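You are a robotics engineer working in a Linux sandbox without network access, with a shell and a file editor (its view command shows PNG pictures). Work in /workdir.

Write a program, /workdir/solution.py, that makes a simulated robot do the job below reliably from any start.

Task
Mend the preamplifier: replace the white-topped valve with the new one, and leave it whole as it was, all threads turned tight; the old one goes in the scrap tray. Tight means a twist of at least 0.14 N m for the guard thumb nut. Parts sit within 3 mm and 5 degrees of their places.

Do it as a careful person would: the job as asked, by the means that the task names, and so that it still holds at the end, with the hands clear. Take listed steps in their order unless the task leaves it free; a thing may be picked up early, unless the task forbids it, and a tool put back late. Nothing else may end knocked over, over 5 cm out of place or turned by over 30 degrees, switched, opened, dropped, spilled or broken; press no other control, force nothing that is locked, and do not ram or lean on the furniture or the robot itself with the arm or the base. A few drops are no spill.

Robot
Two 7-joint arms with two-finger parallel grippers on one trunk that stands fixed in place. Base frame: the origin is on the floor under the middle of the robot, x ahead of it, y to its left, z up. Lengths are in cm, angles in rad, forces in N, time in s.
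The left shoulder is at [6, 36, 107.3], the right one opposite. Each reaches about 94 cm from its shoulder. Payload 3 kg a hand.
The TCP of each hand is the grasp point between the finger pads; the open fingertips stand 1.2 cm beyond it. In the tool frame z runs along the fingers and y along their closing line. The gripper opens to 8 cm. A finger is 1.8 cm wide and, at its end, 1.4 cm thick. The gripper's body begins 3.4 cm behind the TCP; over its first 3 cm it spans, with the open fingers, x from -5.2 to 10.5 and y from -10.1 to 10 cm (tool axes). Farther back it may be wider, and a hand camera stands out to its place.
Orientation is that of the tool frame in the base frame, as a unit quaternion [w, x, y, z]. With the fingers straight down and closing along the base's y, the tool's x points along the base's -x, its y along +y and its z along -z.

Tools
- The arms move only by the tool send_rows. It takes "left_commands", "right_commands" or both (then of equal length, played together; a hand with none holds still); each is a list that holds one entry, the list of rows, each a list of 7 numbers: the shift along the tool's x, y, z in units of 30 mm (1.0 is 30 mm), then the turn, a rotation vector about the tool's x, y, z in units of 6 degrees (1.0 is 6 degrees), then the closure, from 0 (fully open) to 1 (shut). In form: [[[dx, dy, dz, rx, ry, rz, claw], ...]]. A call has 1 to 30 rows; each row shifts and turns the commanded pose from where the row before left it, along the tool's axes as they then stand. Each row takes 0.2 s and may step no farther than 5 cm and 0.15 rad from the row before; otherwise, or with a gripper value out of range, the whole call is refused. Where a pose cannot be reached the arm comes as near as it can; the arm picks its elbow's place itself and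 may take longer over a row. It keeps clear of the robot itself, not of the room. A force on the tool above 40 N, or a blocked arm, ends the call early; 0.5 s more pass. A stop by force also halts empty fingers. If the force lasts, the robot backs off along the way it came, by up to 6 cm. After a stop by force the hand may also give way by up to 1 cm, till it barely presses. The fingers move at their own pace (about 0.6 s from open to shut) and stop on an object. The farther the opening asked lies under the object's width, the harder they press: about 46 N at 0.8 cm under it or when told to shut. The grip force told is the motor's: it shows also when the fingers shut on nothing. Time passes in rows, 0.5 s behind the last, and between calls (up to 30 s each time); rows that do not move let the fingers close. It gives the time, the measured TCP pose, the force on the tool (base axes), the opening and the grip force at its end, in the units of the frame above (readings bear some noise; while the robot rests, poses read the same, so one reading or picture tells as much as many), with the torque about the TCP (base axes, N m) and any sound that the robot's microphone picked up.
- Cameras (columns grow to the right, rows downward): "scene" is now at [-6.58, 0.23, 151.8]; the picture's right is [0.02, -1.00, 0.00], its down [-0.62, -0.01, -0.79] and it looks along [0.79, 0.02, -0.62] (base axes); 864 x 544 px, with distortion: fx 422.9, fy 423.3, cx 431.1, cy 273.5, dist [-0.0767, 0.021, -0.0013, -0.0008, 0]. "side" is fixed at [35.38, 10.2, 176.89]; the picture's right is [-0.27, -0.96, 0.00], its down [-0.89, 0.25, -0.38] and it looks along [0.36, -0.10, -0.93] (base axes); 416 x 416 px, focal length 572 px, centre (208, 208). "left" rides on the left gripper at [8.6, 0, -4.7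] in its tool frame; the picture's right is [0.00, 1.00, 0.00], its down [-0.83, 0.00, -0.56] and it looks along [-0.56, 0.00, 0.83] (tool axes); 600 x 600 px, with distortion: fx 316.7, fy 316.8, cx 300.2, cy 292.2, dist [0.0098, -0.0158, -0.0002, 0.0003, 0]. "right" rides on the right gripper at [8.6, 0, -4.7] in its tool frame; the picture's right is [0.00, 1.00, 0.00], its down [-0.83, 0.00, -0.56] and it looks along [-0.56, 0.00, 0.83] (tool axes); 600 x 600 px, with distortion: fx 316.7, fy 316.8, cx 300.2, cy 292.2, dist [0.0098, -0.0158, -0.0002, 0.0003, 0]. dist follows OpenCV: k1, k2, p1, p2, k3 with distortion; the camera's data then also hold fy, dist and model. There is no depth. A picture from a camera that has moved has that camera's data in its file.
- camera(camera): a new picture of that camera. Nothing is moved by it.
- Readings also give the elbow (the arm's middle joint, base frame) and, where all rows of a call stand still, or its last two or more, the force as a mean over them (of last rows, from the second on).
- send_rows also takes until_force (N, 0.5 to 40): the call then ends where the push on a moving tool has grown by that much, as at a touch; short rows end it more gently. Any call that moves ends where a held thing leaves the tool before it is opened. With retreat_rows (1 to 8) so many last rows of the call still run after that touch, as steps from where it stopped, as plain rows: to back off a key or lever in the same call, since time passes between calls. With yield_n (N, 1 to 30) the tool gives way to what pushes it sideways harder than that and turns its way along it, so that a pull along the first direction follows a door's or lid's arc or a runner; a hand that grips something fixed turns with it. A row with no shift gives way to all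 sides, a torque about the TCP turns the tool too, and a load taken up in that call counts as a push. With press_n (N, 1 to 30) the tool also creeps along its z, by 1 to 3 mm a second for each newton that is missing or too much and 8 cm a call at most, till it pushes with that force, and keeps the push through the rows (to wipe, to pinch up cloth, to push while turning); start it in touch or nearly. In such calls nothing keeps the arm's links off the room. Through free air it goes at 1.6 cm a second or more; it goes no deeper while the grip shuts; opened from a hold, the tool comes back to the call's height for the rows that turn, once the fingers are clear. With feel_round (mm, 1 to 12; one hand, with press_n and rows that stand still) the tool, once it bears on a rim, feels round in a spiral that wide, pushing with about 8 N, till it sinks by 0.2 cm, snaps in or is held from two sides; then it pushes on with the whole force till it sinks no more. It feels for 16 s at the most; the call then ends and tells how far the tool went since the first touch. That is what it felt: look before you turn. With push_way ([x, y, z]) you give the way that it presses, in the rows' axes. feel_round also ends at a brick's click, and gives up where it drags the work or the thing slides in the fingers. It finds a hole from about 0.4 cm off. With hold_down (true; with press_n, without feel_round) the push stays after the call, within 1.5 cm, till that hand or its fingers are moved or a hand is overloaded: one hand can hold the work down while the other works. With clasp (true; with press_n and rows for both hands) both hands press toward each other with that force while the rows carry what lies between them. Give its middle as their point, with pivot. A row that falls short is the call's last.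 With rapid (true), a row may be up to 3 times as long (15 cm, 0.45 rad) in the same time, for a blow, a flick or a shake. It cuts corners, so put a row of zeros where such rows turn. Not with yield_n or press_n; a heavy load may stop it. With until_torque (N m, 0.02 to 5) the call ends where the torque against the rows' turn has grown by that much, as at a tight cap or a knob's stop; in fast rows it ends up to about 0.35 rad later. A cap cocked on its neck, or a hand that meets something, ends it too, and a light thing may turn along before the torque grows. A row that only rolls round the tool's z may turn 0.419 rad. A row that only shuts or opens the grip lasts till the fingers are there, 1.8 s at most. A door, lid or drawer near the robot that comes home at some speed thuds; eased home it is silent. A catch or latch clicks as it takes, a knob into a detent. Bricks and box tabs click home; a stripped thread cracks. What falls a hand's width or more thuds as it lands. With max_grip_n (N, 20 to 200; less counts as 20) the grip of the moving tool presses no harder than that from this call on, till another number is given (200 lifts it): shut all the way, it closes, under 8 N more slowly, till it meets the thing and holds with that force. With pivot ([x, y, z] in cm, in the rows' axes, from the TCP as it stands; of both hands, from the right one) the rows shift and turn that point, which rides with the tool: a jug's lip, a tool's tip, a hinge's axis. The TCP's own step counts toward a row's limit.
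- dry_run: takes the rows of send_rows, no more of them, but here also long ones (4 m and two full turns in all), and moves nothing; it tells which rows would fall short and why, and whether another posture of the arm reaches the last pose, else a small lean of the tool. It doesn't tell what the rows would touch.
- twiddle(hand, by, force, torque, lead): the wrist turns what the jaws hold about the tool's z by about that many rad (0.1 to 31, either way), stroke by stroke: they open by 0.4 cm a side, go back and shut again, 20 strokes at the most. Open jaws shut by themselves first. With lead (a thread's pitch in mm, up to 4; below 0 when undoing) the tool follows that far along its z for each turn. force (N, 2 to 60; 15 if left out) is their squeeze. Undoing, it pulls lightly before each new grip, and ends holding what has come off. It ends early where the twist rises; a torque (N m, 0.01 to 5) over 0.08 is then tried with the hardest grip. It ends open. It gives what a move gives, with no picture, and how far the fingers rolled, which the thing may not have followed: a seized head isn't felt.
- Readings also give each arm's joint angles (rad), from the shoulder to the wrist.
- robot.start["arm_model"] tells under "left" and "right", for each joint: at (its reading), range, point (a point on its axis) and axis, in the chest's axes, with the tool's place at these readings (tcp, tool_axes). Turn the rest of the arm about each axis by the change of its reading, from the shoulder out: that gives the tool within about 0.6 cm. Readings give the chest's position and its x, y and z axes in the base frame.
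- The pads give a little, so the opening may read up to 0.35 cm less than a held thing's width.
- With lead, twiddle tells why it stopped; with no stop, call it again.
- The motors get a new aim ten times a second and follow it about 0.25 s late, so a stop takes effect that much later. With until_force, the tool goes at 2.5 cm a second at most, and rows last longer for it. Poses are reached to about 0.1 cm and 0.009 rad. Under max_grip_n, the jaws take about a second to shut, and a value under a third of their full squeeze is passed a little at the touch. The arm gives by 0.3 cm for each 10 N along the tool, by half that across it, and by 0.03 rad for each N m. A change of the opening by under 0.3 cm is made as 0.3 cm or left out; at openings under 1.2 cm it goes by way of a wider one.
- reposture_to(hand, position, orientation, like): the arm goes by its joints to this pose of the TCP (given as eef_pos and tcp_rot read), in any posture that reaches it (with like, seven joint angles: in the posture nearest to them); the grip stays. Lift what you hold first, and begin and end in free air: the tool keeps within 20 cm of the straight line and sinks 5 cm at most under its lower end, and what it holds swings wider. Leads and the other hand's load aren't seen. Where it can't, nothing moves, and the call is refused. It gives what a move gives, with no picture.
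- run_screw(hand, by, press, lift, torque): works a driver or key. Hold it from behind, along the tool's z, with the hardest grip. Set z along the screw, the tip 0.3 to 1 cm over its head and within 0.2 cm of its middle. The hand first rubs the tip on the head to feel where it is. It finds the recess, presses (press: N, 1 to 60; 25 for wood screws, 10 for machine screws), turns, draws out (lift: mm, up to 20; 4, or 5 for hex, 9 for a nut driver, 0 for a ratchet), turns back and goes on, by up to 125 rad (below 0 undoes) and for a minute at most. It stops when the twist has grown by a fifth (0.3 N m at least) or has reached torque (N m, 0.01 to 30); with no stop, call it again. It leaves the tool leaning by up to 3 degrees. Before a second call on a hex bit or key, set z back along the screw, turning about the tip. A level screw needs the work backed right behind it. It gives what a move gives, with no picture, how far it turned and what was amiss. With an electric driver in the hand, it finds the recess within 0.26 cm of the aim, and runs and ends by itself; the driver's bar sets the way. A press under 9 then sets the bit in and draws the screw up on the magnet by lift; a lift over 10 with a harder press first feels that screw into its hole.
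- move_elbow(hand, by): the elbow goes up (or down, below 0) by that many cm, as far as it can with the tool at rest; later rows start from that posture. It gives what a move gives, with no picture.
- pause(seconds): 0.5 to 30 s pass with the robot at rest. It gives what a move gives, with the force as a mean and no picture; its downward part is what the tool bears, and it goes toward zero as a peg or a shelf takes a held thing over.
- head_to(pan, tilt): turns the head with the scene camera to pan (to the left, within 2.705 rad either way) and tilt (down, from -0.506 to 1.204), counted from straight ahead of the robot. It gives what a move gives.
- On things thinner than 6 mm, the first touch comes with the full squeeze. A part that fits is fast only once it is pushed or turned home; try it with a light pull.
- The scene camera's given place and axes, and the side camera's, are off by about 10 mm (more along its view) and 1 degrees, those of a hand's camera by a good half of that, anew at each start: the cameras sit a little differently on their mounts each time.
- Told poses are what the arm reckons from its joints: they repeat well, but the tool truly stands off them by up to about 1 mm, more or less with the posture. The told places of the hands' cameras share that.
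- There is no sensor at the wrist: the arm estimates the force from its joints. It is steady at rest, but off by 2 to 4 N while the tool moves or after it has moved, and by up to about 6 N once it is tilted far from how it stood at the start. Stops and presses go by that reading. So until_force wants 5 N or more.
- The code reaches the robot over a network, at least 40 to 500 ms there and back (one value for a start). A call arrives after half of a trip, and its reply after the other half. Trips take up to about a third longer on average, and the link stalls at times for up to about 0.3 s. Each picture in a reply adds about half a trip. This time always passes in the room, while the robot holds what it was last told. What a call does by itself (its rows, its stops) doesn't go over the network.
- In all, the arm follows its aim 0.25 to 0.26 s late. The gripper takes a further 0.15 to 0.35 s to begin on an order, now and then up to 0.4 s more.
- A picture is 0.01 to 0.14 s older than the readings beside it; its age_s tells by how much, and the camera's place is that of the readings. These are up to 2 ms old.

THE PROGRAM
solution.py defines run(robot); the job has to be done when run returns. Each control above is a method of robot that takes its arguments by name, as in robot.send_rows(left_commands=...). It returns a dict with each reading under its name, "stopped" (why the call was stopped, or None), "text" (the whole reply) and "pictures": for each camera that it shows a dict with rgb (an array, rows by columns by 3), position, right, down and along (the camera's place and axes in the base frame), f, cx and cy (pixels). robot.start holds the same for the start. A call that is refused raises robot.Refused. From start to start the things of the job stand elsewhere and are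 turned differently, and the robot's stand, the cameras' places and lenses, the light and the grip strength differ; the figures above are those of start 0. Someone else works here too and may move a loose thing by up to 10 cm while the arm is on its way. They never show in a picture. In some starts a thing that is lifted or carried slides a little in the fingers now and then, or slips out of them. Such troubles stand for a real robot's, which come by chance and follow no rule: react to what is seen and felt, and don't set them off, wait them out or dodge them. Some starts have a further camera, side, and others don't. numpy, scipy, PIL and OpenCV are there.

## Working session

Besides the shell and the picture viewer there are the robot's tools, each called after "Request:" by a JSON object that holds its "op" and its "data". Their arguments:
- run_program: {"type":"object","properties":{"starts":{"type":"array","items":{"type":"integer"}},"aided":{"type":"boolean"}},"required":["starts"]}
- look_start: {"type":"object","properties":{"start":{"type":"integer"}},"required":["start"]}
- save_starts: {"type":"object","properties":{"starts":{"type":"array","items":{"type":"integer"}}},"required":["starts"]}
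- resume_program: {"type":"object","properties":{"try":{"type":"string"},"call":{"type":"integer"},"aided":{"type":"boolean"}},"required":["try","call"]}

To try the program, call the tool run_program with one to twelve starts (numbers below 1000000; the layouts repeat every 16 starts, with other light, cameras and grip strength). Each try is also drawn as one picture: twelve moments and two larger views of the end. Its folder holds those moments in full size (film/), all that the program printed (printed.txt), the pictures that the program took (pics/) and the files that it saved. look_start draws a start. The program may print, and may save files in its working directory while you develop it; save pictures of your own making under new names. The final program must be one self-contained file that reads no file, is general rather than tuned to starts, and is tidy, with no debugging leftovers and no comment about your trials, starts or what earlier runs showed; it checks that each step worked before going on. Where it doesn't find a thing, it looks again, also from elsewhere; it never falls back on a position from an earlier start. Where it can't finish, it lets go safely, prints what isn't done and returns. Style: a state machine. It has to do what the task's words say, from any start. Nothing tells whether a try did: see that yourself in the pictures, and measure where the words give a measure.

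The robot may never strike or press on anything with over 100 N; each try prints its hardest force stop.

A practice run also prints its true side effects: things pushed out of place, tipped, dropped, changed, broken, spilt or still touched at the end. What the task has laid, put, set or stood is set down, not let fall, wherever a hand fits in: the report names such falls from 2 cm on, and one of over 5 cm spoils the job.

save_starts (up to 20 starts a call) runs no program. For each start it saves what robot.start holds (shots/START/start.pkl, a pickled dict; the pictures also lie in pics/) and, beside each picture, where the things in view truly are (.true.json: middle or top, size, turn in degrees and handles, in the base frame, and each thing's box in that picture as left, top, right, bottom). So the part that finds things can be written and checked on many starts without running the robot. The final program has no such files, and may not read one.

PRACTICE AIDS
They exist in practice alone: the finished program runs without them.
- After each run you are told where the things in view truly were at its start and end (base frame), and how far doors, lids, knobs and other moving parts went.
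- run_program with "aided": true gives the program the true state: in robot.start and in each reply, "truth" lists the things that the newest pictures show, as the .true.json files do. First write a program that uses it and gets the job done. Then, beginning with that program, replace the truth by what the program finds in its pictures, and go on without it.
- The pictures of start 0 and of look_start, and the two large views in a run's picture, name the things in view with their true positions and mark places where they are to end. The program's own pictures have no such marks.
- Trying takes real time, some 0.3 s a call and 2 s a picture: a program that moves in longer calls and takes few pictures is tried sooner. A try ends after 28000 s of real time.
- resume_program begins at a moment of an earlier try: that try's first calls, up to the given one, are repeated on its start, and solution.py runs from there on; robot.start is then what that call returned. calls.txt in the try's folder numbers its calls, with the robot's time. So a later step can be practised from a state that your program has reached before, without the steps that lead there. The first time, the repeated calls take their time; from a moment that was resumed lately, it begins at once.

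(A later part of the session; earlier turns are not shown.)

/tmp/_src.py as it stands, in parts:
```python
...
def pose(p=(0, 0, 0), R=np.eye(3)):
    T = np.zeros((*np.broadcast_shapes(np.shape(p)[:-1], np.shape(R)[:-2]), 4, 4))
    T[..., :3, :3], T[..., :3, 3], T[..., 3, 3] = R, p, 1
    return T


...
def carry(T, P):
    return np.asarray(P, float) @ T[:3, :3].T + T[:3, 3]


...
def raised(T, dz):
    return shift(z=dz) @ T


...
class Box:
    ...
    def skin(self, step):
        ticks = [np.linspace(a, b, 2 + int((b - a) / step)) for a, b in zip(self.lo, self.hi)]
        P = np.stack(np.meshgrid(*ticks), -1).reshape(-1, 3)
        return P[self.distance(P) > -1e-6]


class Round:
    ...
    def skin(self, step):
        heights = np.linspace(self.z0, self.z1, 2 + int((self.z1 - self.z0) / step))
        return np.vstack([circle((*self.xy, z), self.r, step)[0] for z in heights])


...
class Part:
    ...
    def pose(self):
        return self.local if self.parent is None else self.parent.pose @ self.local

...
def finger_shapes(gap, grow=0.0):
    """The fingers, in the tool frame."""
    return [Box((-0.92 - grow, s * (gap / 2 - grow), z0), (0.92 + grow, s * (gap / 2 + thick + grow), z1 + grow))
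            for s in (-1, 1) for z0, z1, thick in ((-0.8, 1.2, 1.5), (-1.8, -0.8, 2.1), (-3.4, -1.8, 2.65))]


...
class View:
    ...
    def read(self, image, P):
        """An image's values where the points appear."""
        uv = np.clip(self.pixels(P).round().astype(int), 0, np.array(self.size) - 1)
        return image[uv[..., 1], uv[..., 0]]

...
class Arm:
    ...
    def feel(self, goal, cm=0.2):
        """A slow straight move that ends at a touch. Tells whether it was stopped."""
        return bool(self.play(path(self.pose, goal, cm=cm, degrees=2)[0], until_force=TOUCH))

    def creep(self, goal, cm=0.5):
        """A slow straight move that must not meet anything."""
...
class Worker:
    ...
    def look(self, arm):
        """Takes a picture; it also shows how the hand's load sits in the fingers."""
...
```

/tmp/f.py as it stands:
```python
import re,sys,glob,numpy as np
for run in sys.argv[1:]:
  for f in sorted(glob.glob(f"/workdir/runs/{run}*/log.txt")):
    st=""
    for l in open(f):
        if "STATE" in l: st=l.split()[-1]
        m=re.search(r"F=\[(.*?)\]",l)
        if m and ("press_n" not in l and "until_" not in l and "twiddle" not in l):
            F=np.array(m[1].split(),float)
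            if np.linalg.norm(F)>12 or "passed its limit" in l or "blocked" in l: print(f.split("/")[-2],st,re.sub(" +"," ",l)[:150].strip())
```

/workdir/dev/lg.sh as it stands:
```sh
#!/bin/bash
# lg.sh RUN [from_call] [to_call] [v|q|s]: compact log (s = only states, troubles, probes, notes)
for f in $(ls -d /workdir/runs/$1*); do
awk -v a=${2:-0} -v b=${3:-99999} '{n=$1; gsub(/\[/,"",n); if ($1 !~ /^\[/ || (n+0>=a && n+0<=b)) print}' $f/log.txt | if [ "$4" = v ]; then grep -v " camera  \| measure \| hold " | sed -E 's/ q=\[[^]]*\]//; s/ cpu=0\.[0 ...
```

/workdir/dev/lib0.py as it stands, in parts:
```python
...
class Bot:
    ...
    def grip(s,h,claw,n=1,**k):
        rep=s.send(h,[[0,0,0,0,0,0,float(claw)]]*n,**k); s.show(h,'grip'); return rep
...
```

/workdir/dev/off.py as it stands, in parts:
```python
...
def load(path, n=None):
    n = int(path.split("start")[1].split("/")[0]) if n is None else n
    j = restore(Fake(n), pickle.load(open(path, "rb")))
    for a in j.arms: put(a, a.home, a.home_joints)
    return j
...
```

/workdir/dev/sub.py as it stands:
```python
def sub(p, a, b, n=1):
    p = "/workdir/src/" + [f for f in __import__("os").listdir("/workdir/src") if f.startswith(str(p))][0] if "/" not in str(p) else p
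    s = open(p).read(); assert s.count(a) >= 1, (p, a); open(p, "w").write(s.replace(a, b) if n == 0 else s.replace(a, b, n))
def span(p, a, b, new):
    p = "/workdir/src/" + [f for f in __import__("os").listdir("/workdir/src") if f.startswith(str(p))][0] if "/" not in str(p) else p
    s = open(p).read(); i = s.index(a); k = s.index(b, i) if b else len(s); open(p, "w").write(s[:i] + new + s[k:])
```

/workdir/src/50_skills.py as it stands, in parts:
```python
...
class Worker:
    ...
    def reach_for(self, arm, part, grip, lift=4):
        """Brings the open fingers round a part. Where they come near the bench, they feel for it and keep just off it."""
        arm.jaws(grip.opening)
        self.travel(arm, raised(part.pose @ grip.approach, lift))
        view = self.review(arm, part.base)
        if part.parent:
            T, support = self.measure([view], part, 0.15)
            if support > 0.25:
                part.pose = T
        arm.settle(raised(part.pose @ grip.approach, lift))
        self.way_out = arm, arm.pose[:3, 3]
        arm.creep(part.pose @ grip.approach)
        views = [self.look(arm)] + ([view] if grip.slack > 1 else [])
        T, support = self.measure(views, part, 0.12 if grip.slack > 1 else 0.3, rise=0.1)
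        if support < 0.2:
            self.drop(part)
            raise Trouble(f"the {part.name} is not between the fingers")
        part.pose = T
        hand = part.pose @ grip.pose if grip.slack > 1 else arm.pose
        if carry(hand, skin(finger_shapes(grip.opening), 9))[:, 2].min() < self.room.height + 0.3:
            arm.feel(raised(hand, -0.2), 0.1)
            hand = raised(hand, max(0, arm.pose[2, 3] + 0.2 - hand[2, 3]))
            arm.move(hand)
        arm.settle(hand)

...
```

Request:
{"op": "run_program", "data": {"starts": [112,113,114,115,116,117,119,120,121,122,123,124]}}

```text
start 112: the program ran to its end; ended at 1264 s after 292 calls; force stops 0; side effects: none; picture: runs/043_start112/film.png
truly, at the start (base frame, cm): guard plate middle [76.1, 5.0, 93.9], turned -90.0 degrees; valve middle [73.6, 22.3, 81.5], turned 145.0 degrees; valve shield middle [76.1, 5.0, 88.8], turned -90.0 degrees; guard thumb nut middle [76.1, 10.6, 95.1], turned -90.0 degrees; guard thumb nut middle [76.1, -0.6, 95.1], turned -90.0 degrees; white-topped valve middle [76.1, 5.0, 88.7], turned -90.0 degrees; scrap tray top [77.2, -16.3, 80.4], turned -98.0 degrees
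truly, at the end (base frame, cm): guard plate middle [76.0, 5.1, 93.9], turned -90.0 degrees; valve middle [76.0, 5.0, 88.7], turned -88.0 degrees; valve shield middle [76.0, 5.0, 88.8], turned -87.0 degrees; guard thumb nut middle [76.0, 10.6, 95.1], turned 107.0 degrees; guard thumb nut middle [76.0, -0.6, 95.1], turned 47.0 degrees; white-topped valve middle [77.4, -16.0, 81.9], turned 180.0 degrees; scrap tray top [77.2, -16.3, 80.4], turned -98.0 degrees
truly, parts that move: top sideboard drawer slides from 0 (shut) to 308 (open) mm: 0 at the start, 0 to 0 on the way, 0 at the end; left sideboard door turns from 0 (shut) to 108 (open) degrees: 0 at the start, 0 to 0 on the way, 0 at the end
The preamplifier is mended.

start 113: the program ran to its end; ended at 1255 s after 288 calls; force stops 0; side effects: none; picture: runs/043_start113/film.png
truly, at the start (base frame, cm): guard plate middle [66.1, 20.0, 93.9], turned -90.0 degrees; valve middle [69.1, 39.4, 81.5], turned 94.0 degrees; valve shield middle [66.1, 20.0, 88.8], turned -90.0 degrees; guard thumb nut middle [66.1, 25.6, 95.1], turned -90.0 degrees; guard thumb nut middle [66.1, 14.4, 95.1], turned -90.0 degrees; white-topped valve middle [66.1, 20.0, 88.7], turned -90.0 degrees; scrap tray top [69.1, -13.7, 80.4], turned -62.0 degrees; pencil middle [87.3, -8.4, 88.9], turned -29.0 degrees; pen middle [87.6, -11.5, 87.5], turned 29.0 degrees; scrap tray middle [69.1, -13.7, 81.2], turned -62.0 degrees; pen middle [89.9, -12.8, 87.5], turned 91.0 degrees; pencil middle [92.8, -11.6, 88.9], turned 150.0 degrees; marker pen middle [90.3, -8.3, 87.1], turned 17.0 degrees; pen middle [92.5, -8.6, 87.5], turned -152.0 degrees; pen pot middle [90.0, -10.0, 84.9], turned -90.0 degrees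; paperback middle [78.0, -40.0, 81.7], turned -63.0 degrees
truly, at the end (base frame, cm): guard plate middle [65.9, 20.1, 93.9], turned -90.0 degrees; valve middle [65.9, 20.0, 88.7], turned -88.0 degrees; valve shield middle [65.9, 20.0, 88.8], turned -91.0 degrees; guard thumb nut middle [65.9, 25.6, 95.1], turned -169.0 degrees; guard thumb nut middle [65.9, 14.4, 95.1], turned -67.0 degrees; white-topped valve middle [69.8, -13.2, 81.9], turned -149.0 degrees; scrap tray top [69.1, -13.7, 80.4], turned -62.0 degrees; valve holder middle [69.3, 34.1, 81.0], turned -122.0 degrees; valve preamplifier middle [67.0, 20.0, 87.7], turned -90.0 degrees
truly, parts that move: top sideboard drawer slides from 0 (shut) to 308 (open) mm: 0 at the start, 0 to 0 on the way, 0 at the end; left sideboard door turns from 0 (shut) to 108 (open) degrees: 0 at the start, 0 to 0 on the way, 0 at the end
The preamplifier is mended.

start 114: the program ran to its end; ended at 1278 s after 288 calls; force stops 0; side effects: none; picture: runs/043_start114/film.png
truly, at the start (base frame, cm): guard plate middle [76.1, 5.0, 93.9], turned -90.0 degrees; valve middle [81.5, 25.0, 81.5], turned -130.0 degrees; valve shield middle [76.1, 5.0, 88.8], turned -90.0 degrees; guard thumb nut middle [76.1, 10.6, 95.1], turned -90.0 degrees; guard thumb nut middle [76.1, -0.6, 95.1], turned -90.0 degrees; white-topped valve middle [76.1, 5.0, 88.7], turned -90.0 degrees; scrap tray top [77.5, -22.2, 80.4], turned -76.0 degrees; scrap tray middle [77.5, -22.2, 81.2], turned -76.0 degrees; valve holder middle [74.7, 23.6, 81.0], turned -117.0 degrees; pencil middle [97.3, -23.4, 88.9], turned -29.0 degrees
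truly, at the end (base frame, cm): guard plate middle [75.9, 5.0, 93.9], turned -90.0 degrees; valve middle [75.8, 5.0, 88.7], turned -88.0 degrees; valve shield middle [75.8, 5.0, 88.8], turned -92.0 degrees; guard thumb nut middle [75.9, 10.6, 95.1], turned 47.0 degrees; guard thumb nut middle [75.8, -0.6, 95.1], turned 134.0 degrees; white-topped valve middle [76.2, -22.1, 81.9], turned -168.0 degrees; scrap tray top [77.5, -22.2, 80.4], turned -76.0 degrees
truly, parts that move: top sideboard drawer slides from 0 (shut) to 308 (open) mm: 0 at the start, 0 to 0 on the way, 0 at the end; left sideboard door turns from 0 (shut) to 108 (open) degrees: 0 at the start, 0 to 0 on the way, 0 at the end
The preamplifier is mended.

start 115: the program ran to its end; ended at 1282 s after 283 calls; force stops 0; side effects: none; picture: runs/043_start115/film.png
truly, at the start (base frame, cm): guard plate middle [76.1, 15.0, 93.9], turned -90.0 degrees; valve middle [74.5, 40.7, 81.5], turned -75.0 degrees; valve shield middle [76.1, 15.0, 88.8], turned -90.0 degrees; guard thumb nut middle [76.1, 20.6, 95.1], turned -90.0 degrees; guard thumb nut middle [76.1, 9.4, 95.1], turned -90.0 degrees; white-topped valve middle [76.1, 15.0, 88.7], turned -90.0 degrees; scrap tray top [80.2, -20.0, 80.4], turned -61.0 degrees; scrap tray middle [80.2, -20.0, 81.2], turned -61.0 degrees
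truly, at the end (base frame, cm): guard plate middle [76.0, 15.0, 93.9], turned -91.0 degrees; valve middle [76.0, 15.0, 88.7], turned -89.0 degrees; valve shield middle [76.0, 15.0, 88.8], turned -92.0 degrees; guard thumb nut middle [76.0, 20.6, 95.1], turned 121.0 degrees; guard thumb nut middle [75.9, 9.4, 95.1], turned 71.0 degrees; white-topped valve middle [79.4, -20.2, 81.9], turned -154.0 degrees; scrap tray top [80.2, -20.0, 80.4], turned -61.0 degrees
truly, parts that move: top sideboard drawer slides from 0 (shut) to 308 (open) mm: 0 at the start, 0 to 0 on the way, 0 at the end; left sideboard door turns from 0 (shut) to 108 (open) degrees: 0 at the start, 0 to 0 on the way, 0 at the end
The preamplifier is mended.

start 116: the program ran to its end; ended at 1226 s after 293 calls; force stops 0; side effects: none; picture: runs/043_start116/film.png
truly, at the start (base frame, cm): guard plate middle [76.1, 5.0, 93.9], turned -90.0 degrees; valve middle [78.5, 25.6, 81.5], turned -97.0 degrees; valve shield middle [76.1, 5.0, 88.8], turned -90.0 degrees; guard thumb nut middle [76.1, 10.6, 95.1], turned -90.0 degrees; guard thumb nut middle [76.1, -0.6, 95.1], turned -90.0 degrees; white-topped valve middle [76.1, 5.0, 88.7], turned -90.0 degrees; scrap tray top [78.3, -14.8, 80.4], turned -58.0 degrees
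truly, at the end (base frame, cm): guard plate middle [75.9, 5.0, 93.9], turned -91.0 degrees; valve middle [75.9, 5.0, 88.7], turned -89.0 degrees; valve shield middle [75.9, 5.0, 88.8], turned -92.0 degrees; guard thumb nut middle [76.0, 10.6, 95.1], turned 85.0 degrees; guard thumb nut middle [75.8, -0.6, 95.1], turned 147.0 degrees; white-topped valve middle [77.5, -14.1, 81.9], turned -147.0 degrees; scrap tray top [78.3, -14.8, 80.4], turned -58.0 degrees
truly, parts that move: top sideboard drawer slides from 0 (shut) to 308 (open) mm: 0 at the start, 0 to 0 on the way, 0 at the end; left sideboard door turns from 0 (shut) to 108 (open) degrees: 0 at the start, 0 to 0 on the way, 0 at the end
The preamplifier is mended.

start 117: the program ran to its end; ended at 1342 s after 300 calls; force stops 0; side effects: none; picture: runs/043_start117/film.png
truly, at the start (base frame, cm): guard plate middle [71.1, 10.0, 93.9], turned -90.0 degrees; valve middle [71.8, 34.0, 81.5], turned 119.0 degrees; valve shield middle [71.1, 10.0, 88.8], turned -90.0 degrees; guard thumb nut middle [71.1, 15.6, 95.1], turned -90.0 degrees; guard thumb nut middle [71.1, 4.4, 95.1], turned -90.0 degrees; white-topped valve middle [71.1, 10.0, 88.7], turned -90.0 degrees; scrap tray top [71.9, -22.6, 80.4], turned -113.0 degrees; valve holder middle [72.1, 23.8, 81.0], turned -92.0 degrees; fern middle [88.0, 48.0, 91.9], turned -90.0 degrees
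truly, at the end (base frame, cm): guard plate middle [71.0, 10.0, 93.9], turned -89.0 degrees; valve middle [71.0, 10.0, 88.7], turned -89.0 degrees; valve shield middle [71.0, 10.0, 88.8], turned -87.0 degrees; guard thumb nut middle [70.9, 15.6, 95.1], turned 108.0 degrees; guard thumb nut middle [71.0, 4.4, 95.1], turned -113.0 degrees; white-topped valve middle [71.6, -22.3, 81.9], turned 155.0 degrees; scrap tray top [71.9, -22.6, 80.4], turned -113.0 degrees
truly, parts that move: top sideboard drawer slides from 0 (shut) to 308 (open) mm: 0 at the start, 0 to 0 on the way, 0 at the end; left sideboard door turns from 0 (shut) to 108 (open) degrees: 0 at the start, 0 to 0 on the way, 0 at the end
The preamplifier is mended.

start 119: the program ran to its end; ended at 1314 s after 307 calls; force stops 0; side effects: none; picture: runs/043_start119/film.png
truly, at the start (base frame, cm): guard plate middle [66.1, 10.0, 93.9], turned -90.0 degrees; valve middle [65.5, -6.8, 81.5], turned -91.0 degrees; valve shield middle [66.1, 10.0, 88.8], turned -90.0 degrees; guard thumb nut middle [66.1, 15.6, 95.1], turned -90.0 degrees; guard thumb nut middle [66.1, 4.4, 95.1], turned -90.0 degrees; white-topped valve middle [66.1, 10.0, 88.7], turned -90.0 degrees; scrap tray top [74.4, -22.3, 80.4], turned -106.0 degrees; valve holder middle [63.6, 23.4, 81.0], turned -77.0 degrees; valve preamplifier middle [67.3, 10.0, 87.7], turned -90.0 degrees; fern middle [83.0, 48.0, 91.9], turned -90.0 degrees; scrap tray middle [74.4, -22.3, 81.2], turned -106.0 degrees; pencil middle [87.3, -18.4, 88.9], turned -29.0 degrees; pen middle [87.6, -21.5, 87.5], turned 29.0 degrees
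truly, at the end (base frame, cm): guard plate middle [66.0, 10.0, 93.9], turned -90.0 degrees; valve middle [66.0, 10.0, 88.7], turned -91.0 degrees; valve shield middle [66.0, 10.0, 88.8], turned -88.0 degrees; guard thumb nut middle [65.9, 15.6, 95.1], turned 90.0 degrees; guard thumb nut middle [66.0, 4.4, 95.1], turned 90.0 degrees; white-topped valve middle [73.4, -22.7, 81.9], turned 173.0 degrees; scrap tray top [74.4, -22.3, 80.4], turned -106.0 degrees; valve holder middle [63.6, 23.4, 81.0], turned -77.0 degrees
truly, parts that move: top sideboard drawer slides from 0 (shut) to 308 (open) mm: 0 at the start, 0 to 0 on the way, 0 at the end; left sideboard door turns from 0 (shut) to 108 (open) degrees: 0 at the start, 0 to 0 on the way, 0 at the end
Trying to take off the guard plate: the left arm was stopped: stopped in row 7 (left hand): the held thing left the tool; the commanded pose is now the measured one
The preamplifier is mended.

start 120: the program ran to its end; ended at 1288 s after 304 calls; force stops 0; side effects: none; picture: runs/043_start120/film.png
truly, at the start (base frame, cm): guard plate middle [76.1, 15.0, 93.9], turned -90.0 degrees; valve middle [77.5, 40.3, 81.5], turned 158.0 degrees; valve shield middle [76.1, 15.0, 88.8], turned -90.0 degrees; guard thumb nut middle [76.1, 20.6, 95.1], turned -90.0 degrees; guard thumb nut middle [76.1, 9.4, 95.1], turned -90.0 degrees; white-topped valve middle [76.1, 15.0, 88.7], turned -90.0 degrees; scrap tray top [78.3, -19.1, 80.4], turned -95.0 degrees
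truly, at the end (base frame, cm): guard plate middle [75.9, 15.1, 93.9], turned -91.0 degrees; valve middle [75.9, 15.0, 88.7], turned -90.0 degrees; valve shield middle [75.9, 15.0, 88.8], turned -91.0 degrees; guard thumb nut middle [76.0, 20.6, 95.1], turned 119.0 degrees; guard thumb nut middle [75.8, 9.4, 95.1], turned 70.0 degrees; white-topped valve middle [78.4, -18.9, 81.9], turned 171.0 degrees; scrap tray top [78.3, -19.1, 80.4], turned -95.0 degrees
truly, parts that move: top sideboard drawer slides from 0 (shut) to 308 (open) mm: 0 at the start, 0 to 0 on the way, 0 at the end; left sideboard door turns from 0 (shut) to 108 (open) degrees: 0 at the start, 0 to 0 on the way, 0 at the end
Trying to fit the new valve: the right arm was stopped: its elbow has no room
The preamplifier is mended.

start 121: the program ran to its end; ended at 1298 s after 304 calls; force stops 0; side effects: none; picture: runs/043_start121/film.png
truly, at the start (base frame, cm): guard plate middle [71.1, 0.0, 93.9], turned -90.0 degrees; valve middle [72.3, 26.4, 81.5], turned 35.0 degrees; valve shield middle [71.1, 0.0, 88.8], turned -90.0 degrees; guard thumb nut middle [71.1, 5.6, 95.1], turned -90.0 degrees; guard thumb nut middle [71.1, -5.6, 95.1], turned -90.0 degrees; white-topped valve middle [71.1, 0.0, 88.7], turned -90.0 degrees; scrap tray top [72.6, -24.3, 80.4], turned -127.0 degrees
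truly, at the end (base frame, cm): guard plate middle [71.1, 0.0, 93.9], turned -90.0 degrees; valve middle [71.1, 0.0, 88.7], turned -88.0 degrees; valve shield middle [71.1, 0.0, 88.8], turned -93.0 degrees; guard thumb nut middle [71.1, 5.6, 95.1], turned 108.0 degrees; guard thumb nut middle [71.0, -5.6, 95.1], turned 163.0 degrees; white-topped valve middle [72.7, -24.4, 81.9], turned 145.0 degrees; scrap tray top [72.6, -24.3, 80.4], turned -127.0 degrees
truly, parts that move: top sideboard drawer slides from 0 (shut) to 308 (open) mm: 0 at the start, 0 to 0 on the way, 0 at the end; left sideboard door turns from 0 (shut) to 108 (open) degrees: 0 at the start, 0 to 0 on the way, 0 at the end
The preamplifier is mended.

start 122: the program ran to its end; ended at 1375 s after 311 calls; force stops 1, the hardest at 40 N; side effects: none; picture: runs/043_start122/film.png
truly, at the start (base frame, cm): guard plate middle [71.1, 10.0, 93.9], turned -90.0 degrees; valve middle [67.6, 26.2, 81.5], turned -55.0 degrees; valve shield middle [71.1, 10.0, 88.8], turned -90.0 degrees; guard thumb nut middle [71.1, 15.6, 95.1], turned -90.0 degrees; guard thumb nut middle [71.1, 4.4, 95.1], turned -90.0 degrees; white-topped valve middle [71.1, 10.0, 88.7], turned -90.0 degrees; scrap tray top [79.2, -18.2, 80.4], turned -88.0 degrees; scrap tray middle [79.2, -18.2, 81.2], turned -88.0 degrees; pencil middle [92.3, -18.4, 88.9], turned -29.0 degrees; pen middle [92.6, -21.5, 87.5], turned 29.0 degrees; valve preamplifier middle [72.3, 10.0, 87.7], turned -90.0 degrees; pen middle [94.9, -22.8, 87.5], turned 91.0 degrees; marker pen middle [95.3, -18.3, 87.1], turned 17.0 degrees; pencil middle [97.8, -21.6, 88.9], turned 150.0 degrees; pen middle [97.5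, -18.6, 87.5], turned -152.0 degrees
truly, at the end (base frame, cm): guard plate middle [70.9, 10.0, 93.9], turned -90.0 degrees; valve middle [70.9, 10.0, 88.7], turned -88.0 degrees; valve shield middle [70.9, 10.0, 88.8], turned -90.0 degrees; guard thumb nut middle [70.9, 15.6, 95.1], turned 120.0 degrees; guard thumb nut middle [70.9, 4.4, 95.1], turned 55.0 degrees; white-topped valve middle [79.1, -18.5, 81.9], turned -28.0 degrees; scrap tray top [79.2, -18.2, 80.4], turned -88.0 degrees
truly, parts that move: top sideboard drawer slides from 0 (shut) to 308 (open) mm: 0 at the start, 0 to 0 on the way, 0 at the end; left sideboard door turns from 0 (shut) to 108 (open) degrees: 0 at the start, 0 to 0 on the way, 0 at the end
The preamplifier is mended.

start 123: the program ran to its end; ended at 1287 s after 354 calls; force stops 0; side effects: none; picture: runs/043_start123/film.png
truly, at the start (base frame, cm): guard plate middle [61.1, 15.0, 93.9], turned -90.0 degrees; valve middle [57.0, 34.7, 81.5], turned -49.0 degrees; valve shield middle [61.1, 15.0, 88.8], turned -90.0 degrees; guard thumb nut middle [61.1, 20.6, 95.1], turned -90.0 degrees; guard thumb nut middle [61.1, 9.4, 95.1], turned -90.0 degrees; white-topped valve middle [61.1, 15.0, 88.7], turned -90.0 degrees; scrap tray top [64.0, -20.1, 80.4], turned -67.0 degrees; pencil middle [82.3, -13.4, 88.9], turned -29.0 degrees; scrap tray middle [64.0, -20.1, 81.2], turned -67.0 degrees; pen middle [82.6, -16.5, 87.5], turned 29.0 degrees; pen middle [84.9, -17.8, 87.5], turned 91.0 degrees; marker pen middle [85.3, -13.3, 87.1], turned 17.0 degrees; pencil middle [87.8, -16.6, 88.9], turned 150.0 degrees; pen middle [87.5, -13.6, 87.5], turned -152.0 degrees; pen pot middle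 [85.0, -15.0, 84.9], turned -90.0 degrees; valve holder middle [65.8, 31.7, 81.0], turned -103.0 degrees
truly, at the end (base frame, cm): guard plate middle [61.1, 15.1, 93.9], turned -90.0 degrees; valve middle [61.1, 15.0, 88.7], turned -87.0 degrees; valve shield middle [61.1, 15.0, 88.8], turned -94.0 degrees; guard thumb nut middle [59.3, 50.1, 80.7], turned -21.0 degrees; guard thumb nut middle [68.6, 4.5, 81.0], turned 176.0 degrees; white-topped valve middle [63.7, -20.0, 81.9], turned 26.0 degrees; scrap tray top [64.0, -20.1, 80.4], turned -67.0 degrees; valve holder middle [65.8, 31.7, 81.0], turned -103.0 degrees; valve preamplifier middle [62.2, 15.0, 87.7], turned -90.0 degrees; scrap tray middle [64.0, -20.1, 81.2], turned -67.0 degrees
truly, parts that move: top sideboard drawer slides from 0 (shut) to 308 (open) mm: 0 at the start, 0 to 0 on the way, 0 at the end; left sideboard door turns from 0 (shut) to 108 (open) degrees: 0 at the start, 0 to 0 on the way, 0 at the end
Trying to tighten the thumb nuts: the right arm was stopped: stopped in row 5 (right hand): the held thing left the tool; the commanded pose is now the measured one
Trying to tighten the thumb nuts: the right nut can't be reached
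Trying to tighten the thumb nuts: the right nut can't be reached
Trying to tighten the thumb nuts: the right nut can't be reached
Trying to tighten the thumb nuts: the right nut can't be reached
Trying to tighten the thumb nuts: the right nut can't be reached
Trying to tighten the thumb nuts: the right nut can't be reached
Trying to tighten the thumb nuts: the right nut can't be reached
Trying to tighten the thumb nuts: the right nut can't be reached
Trying to tighten the thumb nuts: the right nut can't be reached
Trying to tighten the thumb nuts: the right nut can't be reached
Trying to tighten the thumb nuts: the right nut can't be reached
Trying to tighten the thumb nuts: the right nut can't be reached
Trying to tighten the thumb nuts: the right nut can't be reached
Trying to tighten the thumb nuts: the right nut can't be reached
Not done: tighten the thumb nuts; check the work

start 124: the program ran to its end; ended at 1251 s after 283 calls; force stops 0; side effects: none; picture: runs/043_start124/film.png
truly, at the start (base frame, cm): guard plate middle [76.1, 10.0, 93.9], turned -90.0 degrees; valve middle [74.8, 32.5, 81.5], turned -104.0 degrees; valve shield middle [76.1, 10.0, 88.8], turned -90.0 degrees; guard thumb nut middle [76.1, 15.6, 95.1], turned -90.0 degrees; guard thumb nut middle [76.1, 4.4, 95.1], turned -90.0 degrees; white-topped valve middle [76.1, 10.0, 88.7], turned -90.0 degrees; scrap tray top [75.9, -13.8, 80.4], turned -89.0 degrees; scrap tray middle [75.9, -13.8, 81.2], turned -89.0 degrees; valve holder middle [77.4, 23.7, 81.0], turned -104.0 degrees; pencil middle [97.3, -18.4, 88.9], turned -29.0 degrees
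truly, at the end (base frame, cm): guard plate middle [75.9, 10.0, 93.9], turned -90.0 degrees; valve middle [75.9, 10.0, 88.7], turned -90.0 degrees; valve shield middle [75.9, 10.0, 88.8], turned -94.0 degrees; guard thumb nut middle [75.9, 15.6, 95.1], turned 113.0 degrees; guard thumb nut middle [75.9, 4.4, 95.1], turned 38.0 degrees; white-topped valve middle [75.9, -13.5, 81.9], turned -176.0 degrees; scrap tray top [75.9, -13.8, 80.4], turned -89.0 degrees
truly, parts that move: top sideboard drawer slides from 0 (shut) to 308 (open) mm: 0 at the start, 0 to 0 on the way, 0 at the end; left sideboard door turns from 0 (shut) to 108 (open) degrees: 0 at the start, 0 to 0 on the way, 0 at the end
The preamplifier is mended.
```

```bash
cd /workdir; ./dev/lg.sh 043_start123 215 262 | cut -c1-200 | sed -n '/STATE TIGHTEN/,$p' | head -40; python /tmp/f.py 043 | head; grep -n "40 N\|force above\|overload\|backed" runs/043_start122/log.txt | cut -c1-400; grep -n "TROUBLE\|PRED" runs/043_*/log.txt | grep -v 123 | cut -c1-220
```

```text
[250 909s] STATE TIGHTEN_NUTS
[250 909s] choose right nut ('right', array([0. , 0. , 1.6]), array([ 0., 0., -1.]))
[254 918s] measure right nut sup=0.89 d=[-0.13 0.07 0. ] 
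[256 920s] measure right nut sup=0.91 d=[-0.01 -0. 0. ] 
[260 926s] hold right nut move=[0. 0. 0.] belief 
[261 928s] NOTE heard: thud stopped in row 5: the held thing left the tool
[261 928s] TROUBLE TIGHTEN_NUTS: the right arm was stopped: stopped in row 5 (right hand): the held thing left the tool; the commanded pose is now the measured one
374:[232 925s]     l send_rows 10 {'until_force': 6.0} p=[71.5  43.04 81.26] yaw=0.3 lean=0.4 F=[0.  0.3 1.9] Mz=0.07 gap=6.14 q=[-0.2   0.69  0.1   1.76 -0.11  0.7  -0.04] cpu=0.0 stopped in row 10: the force on the tool passed its limit at 40 N (the readings are from after the stop)
runs/043_start113/log.txt:223:[153 670s]   PRED left dq=[ 0.24  0.08 -0.17 -0.01 -0.12  0.04  0.11] elbow [48.48 44.37] room 63
runs/043_start119/log.txt:158:[110 599s] TROUBLE LIFT_PLATE: the left arm was stopped: stopped in row 7 (left hand): the held thing left the tool; the commanded pose is now the measured one
runs/043_start120/log.txt:264:[174 739s] TROUBLE FIT_VALVE: the right arm was stopped: its elbow has no room
runs/043_start124/log.txt:243:[162 706s]   PRED right dq=[-0.15  0.06  0.1  -0.01  0.08  0.04 -0.08] elbow [-21.29 -24.09] room 45
```

```bash
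cd /workdir; ./dev/lg.sh 043_start122 222 242 q | cut -c1-230; echo; ./dev/lg.sh 043_start123 260 290 | cut -c1-200 | head -30; ./dev/lg.sh 043_start120 168 178 q | cut -c1-250
```

```text
[222 899s]     l send_rows 30 {'until_force': 6.0} p=[71.03  9.96 93.27] yaw=-134.9 lean=0.1 F=[ 0.4 -0.9 -0.6] Mz=0.16 gap=3.82 q=[ 0.05  0.65  0.41  1.55 -0.29  1.   -1.81] cpu=0.0
[223 903s]     l send_rows 18 {'until_force': 6.0} p=[71.    9.91 90.59] yaw=-134.6 lean=0.3 F=[ 0.7 -0.7  1.9] Mz=0.23 gap=3.82 q=[ 0.04  0.69  0.42  1.56 -0.32  0.96 -1.79] cpu=0.0 stopped in row 17: TOUCH
[223 903s]   sink shield True off=[-0.09 -0.08  0.06] yaw=0.12
[224 906s]     l send_rows 8 {'press_n': 18, 'push_way': [0.005532832334599484, 0.0023138388744912254, 0.9999820167963123]} p=[71.03  9.92 90.56] yaw=-134.6 lean=0.2 F=[-2.2  0.5 16.1] Mz=0.24 gap=3.82 q=[ 0.04
[225 908s]   NOTE heard: snap
[225 908s]     l send_rows 8 {'press_n': 27, 'push_way': [0.0026155753616397604, -0.0010730053240645921, 0.9999960037045661]} p=[70.98  9.88 90.47] yaw=-134.6 lean=0.1 F=[-7.1  2.3 26.8] Mz=0.27 gap=3.82 q=[ 0.
[225 908s]   let go shield [71.    9.89 84.28] [71.07  9.99 84.34]
[226 910s]     l send_rows 1  p=[70.97  9.88 90.46] yaw=-134.7 lean=0.3 F=[ 1.7 -0.5  0.3] Mz=0.31 gap=5.64 q=[ 0.04  0.69  0.42  1.57 -0.33  0.95 -1.78] cpu=0.0
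[227 912s]     l send_rows 6  p=[71.02 10.01 93.49] yaw=-134.6 lean=0.3 F=[1.  0.4 0. ] Mz=0.01 gap=5.64 q=[ 0.03  0.65  0.44  1.54 -0.3   1.02 -1.8 ] cpu=0.0
[227 912s] STATE FIT_PLATE
[227 912s]   choose guard plate ('left', array([0.  , 0.  , 1.35]), array([ 0.,  0., -1.]))
[228 914s]     l send_rows 1  p=[71.02 10.   93.48] yaw=-134.7 lean=0.3 F=[1.  0.4 0. ] Mz=0.01 gap=6.14 q=[ 0.03  0.65  0.44  1.54 -0.3   1.02 -1.8 ] cpu=0.0
[229 920s]     l send_rows 25  p=[71.3  43.03 85.28] yaw=0.3 lean=0.3 F=[ 1.1 -0.5  1. ] Mz=-0.03 gap=6.14 q=[-0.21  0.61  0.11  1.79 -0.1   0.74 -0.04] cpu=0.2
[230 920s]     l camera   p=[71.3  43.03 85.28] yaw=0.3 lean=0.3 F=[ 1.1 -0.5  1. ] Mz=-0.03 gap=6.14 q=[-0.21  0.61  0.11  1.79 -0.1   0.74 -0.04] cpu=0.0
[230 920s]   measure guard plate sup=0.84 d=[ 0.04 -0.05  0.  ] at [71.42 43.02 79.89] 90.17 
[230 920s]   measure left nut sup=0.88 d=[-0.02 -0.09  0.  ] at [69.44 34.98 79.89] -120.00 
[231 922s]     l send_rows 2  p=[71.36 43.02 85.26] yaw=0.3 lean=0.4 F=[1.  0.9 0.7] Mz=0.00 gap=6.14 q=[-0.21  0.61  0.12  1.79 -0.09  0.74 -0.05] cpu=0.1
[232 925s]     l send_rows 10 {'until_force': 6.0} p=[71.5  43.04 81.26] yaw=0.3 lean=0.4 F=[0.  0.3 1.9] Mz=0.07 gap=6.14 q=[-0.2   0.69  0.1   1.76 -0.11  0.7  -0.04] cpu=0.0 stopped in row 10: the force on t
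[233 925s]     l camera   p=[71.5  43.04 81.26] yaw=0.3 lean=0.4 F=[0.  0.3 1.9] Mz=0.07 gap=6.14 q=[-0.2   0.69  0.1   1.76 -0.11  0.7  -0.04] cpu=0.0
[233 925s]   measure guard plate sup=0.79 d=[-0.02 -0.   -0.  ] at [71.4  43.02 79.89] 90.21 
[234 927s]     l send_rows 4 {'until_force': 6.0} p=[71.48 43.04 81.23] yaw=0.3 lean=0.0 F=[0.8 0.5 5.6] Mz=0.04 gap=6.14 q=[-0.2   0.69  0.1   1.77 -0.1   0.69 -0.04] cpu=0.1
[235 928s]     l send_rows 2  p=[71.27 43.03 81.24] yaw=0.3 lean=0.2 F=[0.3 0.3 0.9] Mz=0.01 gap=6.14 q=[-0.2   0.69  0.1   1.78 -0.1   0.69 -0.04] cpu=0.0
[236 930s]     l send_rows 2  p=[71.47 42.95 81.45] yaw=-0.2 lean=0.3 F=[ 0.2 -1.5  0.5] Mz=-0.02 gap=6.14 q=[-0.2   0.68  0.1   1.78 -0.11  0.68 -0.04] cpu=0.0
[237 932s]     l send_rows 1  p=[71.47 42.98 81.46] yaw=-0.2 lean=0.2 F=[-1.  -1.1  0.3] Mz=0.01 gap=4.34 q=[-0.2   0.68  0.1   1.78 -0.1   0.68 -0.04] cpu=0.0
[238 934s]     l send_rows 10  p=[71.44 42.97 83.85] yaw=-0.2 lean=0.2 F=[ 0.9 -0.9 -2. ] Mz=-0.24 gap=4.34 q=[-0.21  0.64  0.11  1.79 -0.1   0.72 -0.05] cpu=0.0
[239 936s]     l send_rows 3  p=[71.52 42.96 85.49] yaw=-0.2 lean=0.2 F=[-0.5  0.8 -0.7] Mz=-0.24 gap=4.34 q=[-0.21  0.61  0.11  1.78 -0.09  0.75 -0.05] cpu=0.0
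[240 936s]     l camera   p=[71.52 42.96 85.49] yaw=-0.2 lean=0.2 F=[-0.5  0.8 -0.7] Mz=-0.24 gap=4.34 q=[-0.21  0.61  0.11  1.78 -0.09  0.75 -0.05] cpu=0.0
[240 936s]   hold guard plate move=[0. 0. 0.] belief 
[241 944s]     l send_rows 25  p=[71.14 10.03 98.99] yaw=-89.7 lean=0.3 F=[0.  0.6 0.4] Mz=-0.03 gap=4.29 q=[ 0.02  0.59  0.46  1.5  -0.27  1.11 -1.04] cpu=2.0
[241 944s]   vantage preamplifier [ 5.01 -2.98  0.  ]
[242 946s]     l send_rows 4  p=[76.15  7.01 99.03] yaw=-89.7 lean=0.3 F=[ 0.1 -1.5 -0.5] Mz=0.04 gap=4.29 q=[ 0.14  0.82  0.42  1.1  -0.31  1.28 -1.04] cpu=0.1

[260 926s] hold right nut move=[0. 0. 0.] belief 
[261 928s] NOTE heard: thud stopped in row 5: the held thing left the tool
[261 928s] TROUBLE TIGHTEN_NUTS: the right arm was stopped: stopped in row 5 (right hand): the held thing left the tool; the commanded pose is now the measured one
[267 939s] seat right nut [ 0. -5.6 14.4] 0.19
[267 939s] seat right nut [ 0. -5.6 14.9] 0.20
[267 939s] seat right nut [ 0. -5.6 15.5] 0.16
[271 947s] look_below right nut -> None []
[271 947s] measure preamplifier sup=0.71 d=[-0.03 -0.04 -0. ] 
[271 947s] measure scrap tray sup=0.80 d=[-0.09 -0.24 0. ] 
[271 947s] measure holder sup=0.94 d=[-0.06 -0.04 0. ] 
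[271 947s] seek right nut True LYING_NUT [68.52 3.76 80.9 ] 
[275 956s] seek right nut True LYING_NUT [68.5 3.73 80.9 ] 
[275 956s] STATE TIGHTEN_NUTS
[275 956s] choose right nut None
[275 956s] choose right nut None
[275 956s] choose right nut None
[275 956s] DRAG right nut at [ 7.5 -10.43 1.05]
[275 956s] TROUBLE TIGHTEN_NUTS: the right nut can't be reached
[280 980s] measure preamplifier sup=0.75 d=[-0.05 -0.07 -0. ] 
[280 980s] measure scrap tray sup=0.82 d=[-0.06 0.27 0. ] 
[280 980s] measure holder sup=0.94 d=[-0.01 -0.09 0. ] 
[280 980s] measure left nut sup=0.91 d=[-0.05 0.01 0. ] 
[280 980s] measure right nut sup=0.94 d=[-0.2 -0.11 0. ] 
[280 980s] STATE TIGHTEN_NUTS
[280 980s] choose right nut None
[280 980s] choose right nut None
[280 980s] choose right nut None
[280 980s] DRAG right nut at [ 7.34 -10.47 1.05]
[280 980s] TROUBLE TIGHTEN_NUTS: the right nut can't be reached
[286 1005s] measure preamplifier sup=0.75 d=[ 0.02 -0. 0. ] 
[168 727s]     r send_rows 11 {'until_force': 6.0} p=[ 78.02 -20.57  84.08] yaw=84.5 lean=11.8 F=[-0.6 -0.2  0.6] Mz=-0.03 gap=3.06 q=[ 0.65  1.01 -0.59  1.26  0.34  1.07 -1.37] cpu=0.0
[168 727s]   let go old valve [ 77.79 -22.93  84.07] None
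[169 728s]     r send_rows 1  p=[ 78.02 -20.57  84.09] yaw=84.5 lean=11.8 F=[-0.7 -0.2  0.7] Mz=-0.03 gap=4.85 q=[ 0.65  1.01 -0.59  1.26  0.34  1.07 -1.37] cpu=0.0
[170 731s]     r send_rows 9  p=[ 78.   -20.49  92.13] yaw=84.5 lean=11.8 F=[-0.5  1.  -1.3] Mz=0.01 gap=4.85 q=[ 0.68  0.91 -0.64  1.25  0.32  1.19 -1.38] cpu=0.0
[170 731s] STATE SCRAP_VALVE
[171 735s]     r send_rows 14  p=[ 75.55 -19.12  92.98] yaw=0.2 lean=0.2 F=[ 0.6 -0.5  1. ] Mz=-0.08 gap=4.85 q=[ 0.83  0.85 -0.82  1.45  0.65  1.13 -0.1 ] cpu=0.1
[172 735s]     r camera   p=[ 75.55 -19.12  92.98] yaw=0.2 lean=0.2 F=[ 0.6 -0.5  1. ] Mz=-0.08 gap=4.85 q=[ 0.83  0.85 -0.82  1.45  0.65  1.13 -0.1 ] cpu=0.0
[172 735s]   measure scrap tray sup=0.75 d=[0.41 0.01 0.  ] at [ 78.56 -19.15  79.96] 85.16 
[172 735s]   tray filled True
[172 735s] STATE FIT_VALVE
[173 738s]     r send_rows 8  p=[ 57.11 -30.39 109.91] yaw=-0.1 lean=0.0 F=[-0.4  0.3  0.5] Mz=-0.08 gap=4.85 q=[ 1.36 -0.33 -1.15  2.13 -0.33  1.17  0.36] cpu=0.2
[174 739s]     r move_elbow  {'by': 25} p=[ 57.15 -30.34 109.94] yaw=-0.1 lean=0.1 F=[-2.1 -0.7  0.4] Mz=0.03 gap=4.85 q=[ 1.27 -0.27 -1.09  2.12 -0.26  1.16  0.31] cpu=0.0 right hand out of reach, approached a
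[174 739s] TROUBLE FIT_VALVE: the right arm was stopped: its elbow has no room
[175 740s]     r move_elbow  {'by': 25} p=[ 57.14 -30.34 109.93] yaw=-0.1 lean=0.2 F=[-2.1 -0.7  0.9] Mz=-0.06 gap=4.85 q=[ 1.05 -0.19 -0.9   2.13 -0.17  1.14  0.24] cpu=0.1 right hand out of reach, approached 
[176 741s]     r send_rows 1  p=[ 54.86 -31.79 112.08] yaw=-0.2 lean=0.1 F=[-2.6 -0.4  1.4] Mz=-0.05 gap=4.85 q=[ 0.98 -0.31 -0.81  2.16 -0.24  1.2   0.28] cpu=0.0
[177 743s]     r move_elbow  {'by': 25} p=[ 54.88 -31.74 112.08] yaw=-0.1 lean=0.1 F=[-0.7 -0.2  0.6] Mz=-0.04 gap=4.85 q=[ 0.68 -0.24 -0.55  2.17 -0.13  1.19  0.2 ] cpu=0.0 right hand out of reach, approached 
[178 744s]     r send_rows 4  p=[ 47.98 -36.02 118.26] yaw=-0.0 lean=0.2 F=[-1.  -2.1  0.7] Mz=-0.17 gap=4.85 q=[ 0.6  -0.51 -0.48  2.23 -0.24  1.38  0.21] cpu=0.0
```

```bash
cd /workdir; export OMP_NUM_THREADS=1; python - <<'E'
exec(open("dev/sub.py").read())
span(50, "        arm.creep(part.pose @ grip.approach)\n", "        views = [self.look(arm)] + ", '''        tips = carry(part.pose @ grip.approach, skin(finger_shapes(grip.opening), 9))[:, 2].min()
        short = max(0, self.room.height + 0.5 - tips)
        arm.creep(raised(part.pose @ grip.approach, short))
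''')
span(50, "        hand = part.pose @ grip.pose if grip.slack > 1 else arm.pose", "            arm.feel(raised(hand, -0.2), 0.1)", '''        hand = part.pose @ grip.pose if grip.slack > 1 else raised(arm.pose, -short)
        if short:
''')
E
cat dev/mc.py; cat > /tmp/t.py <<'E'
exec(open("/workdir/dev/off.py").read())
j=load("/workdir/runs/043_start123/state_0275.pkl"); a0=j.amp.pose[:3,3]
C=j.room.clutter-a0
for z in (2,4,7,10,14,18,22,26,30,36): 
    s=(abs(C[:,2]-z)<1)&(abs(C[:,1]+8)<10); print(z, np.percentile(C[s,0],[0,5,50]) if s.any() else None)
s=(C[:,2]<10)&(C[:,0]<16); print(np.percentile(C[s,1],[0,1,5]))
E
python /tmp/t.py
```

```text
"""coverage of displaced / dropped parts: mc.py LAYOUTS trials"""
_argv = __import__("sys").argv
_s = open("/workdir/dev/plan.py").read(); exec(_s[:_s.index('if __name__ == "__main__"')])
import copy
class Halt(Exception): pass
def upto(j, state, stop):
    f = getattr(Job, stop.name.lower())
    def h(s): raise Halt
    setattr(Job, stop.name.lower(), h)
    try:
        with contextlib.redirect_stdout(io.StringIO()): j.run(state)
    except Halt: pass
    setattr(Job, stop.name.lower(), f)
    for a in j.arms: put(a, a.home, a.home_joints)
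def place(j, part, rng, kind, near, radius):
    for _ in range(300):
        p = near + np.r_[rng.uniform(-1, 1, 2) * radius, 0]; p[2] = j.room.height
        T = pose(p) @ turn(EZ, rng.uniform(0, 360)) @ kind.rest
        others = j.room.bodies([part])
        if part in j.nuts and j.amp.kind.shapes[0].distance(carry(inv(j.amp.pose), p + EZ)) < -0.6: T = raised(T, CHASSIS_TOP + .01)
        P = carry(T, kind.skin)
        if j.room.inset(p) > 1.5 and distance(others, P).min() > 0 and KDTree(j.room.clutter).query(P)[0].min() > 1.0 and KDTree(j.room.clutter[j.room.clutter[:, 2] < j.room.height + 4, :2]).query(P[:, :2])[0].min() > 0.7 and p[0] < j.amp.pose[0, 3] + 12:
            part.kind, part.pose = kind, T; return True
def verdict(j, part, grips):
    if part.kind is part.kinds[0] and j.choose(part, grips, lifts=(4, 0)): return "direct"
    if j.choose(part, UPENDING.get(part.kind, []), lifts=(3, 0)): return "upend"
    P = [p for p in PINCHES if p.kind is part.kind]
    if any(j.choose(part, j.roomiest(a, part, P), arms=[a], lifts=(3, 0)) for a in sorted(j.arms, key=lambda arm: np.linalg.norm(arm.shoulder - part.middle))): return "aslant"
    return "drag" if max(j.plan_drag(a, part, [g for p in P for g in p.samples], BEARINGS.get(part.kind, []))[0] for a in j.arms) > -np.inf else "NONE"
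tot = Counter(); bad = []
for n in eval(_argv[1]):
    J[0] = j = load(f"/workdir/dev/st/{n}.pkl", n); rng = np.random.default_rng(n); st = State.STAND_VALVE; NOTE.clear()
    for stop, part, grips, kinds in ((State.FIT_SHIELD, j.shield, SHIELD_GRIPS, [LYING_SHIELD, SHIELD]), (State.FIT_PLATE, j.plate, PLATE_GRIPS, [PLATE]), (State.TIGHTEN_NUTS, j.nuts[0], NUT_GRIPS, [NUT, LYING_NUT, LYING_NUT, UPTURNED_NUT])):
        upto(j, st, stop); st = stop; T0 = part.pose
        if stop is State.FIT_SHIELD: print(n, " ".join(x for x in NOTE if "@" in x), flush=True)
        for k in range(int(_argv[2])):
            for how in ("moved", "dropped"):
                part.kind, part.pose = part.kinds[0], T0
                if how == "moved": jostle(j, part, rng)
                else:
                    u = rng.uniform(0, 1)
                    if not place(j, part, rng, kinds[k % len(kinds)], j.amp.pose[:3, 3] * u + T0[:3, 3] * (1 - u), 8): continue
                v = verdict(j, part, grips); name = [a for a, b in KINDS.items() if b is part.kind][0]
                tot[name, how, v] += 1
                if v == "NONE": pickle.dump((n, {p.name: (p.parent and p.parent.name, p.local, [a for a, b in KINDS.items() if b is p.kind][0]) for p in j.room.parts}, part.name), open(f"/tmp/none_{n}_{sum(tot.values())}.pkl", "wb")); print(sum(tot.values()), "   ", n, name, how, (part.middle - j.amp.pose[:3, 3]).round(1), "yaw", round(heading((part.pose @ inv(part.kind.rest))[:3, 0])), flush=True)
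        part.kind, part.pose = part.kinds[0], T0
for k in sorted({k[:2] for k in tot}): print(k, {v: tot[(*k, v)] for v in ("direct", "upend", "aslant", "drag", "NONE") if tot[(*k, v)]})
2 [ 8.93  9.22 10.31]
4 [ 9.68  9.78 11.2 ]
7 [ 9.35 11.69 13.4 ]
10 [10.3  11.65 14.73]
14 [14.49 15.69 17.16]
18 [14.33 16.27 19.46]
22 [14.33 16.2  21.12]
26 [18.48 18.86 24.32]
30 [19.94 20.72 32.12]
36 [24.27 29.61 34.03]
[-57.58 -54.54 -48.46]
```

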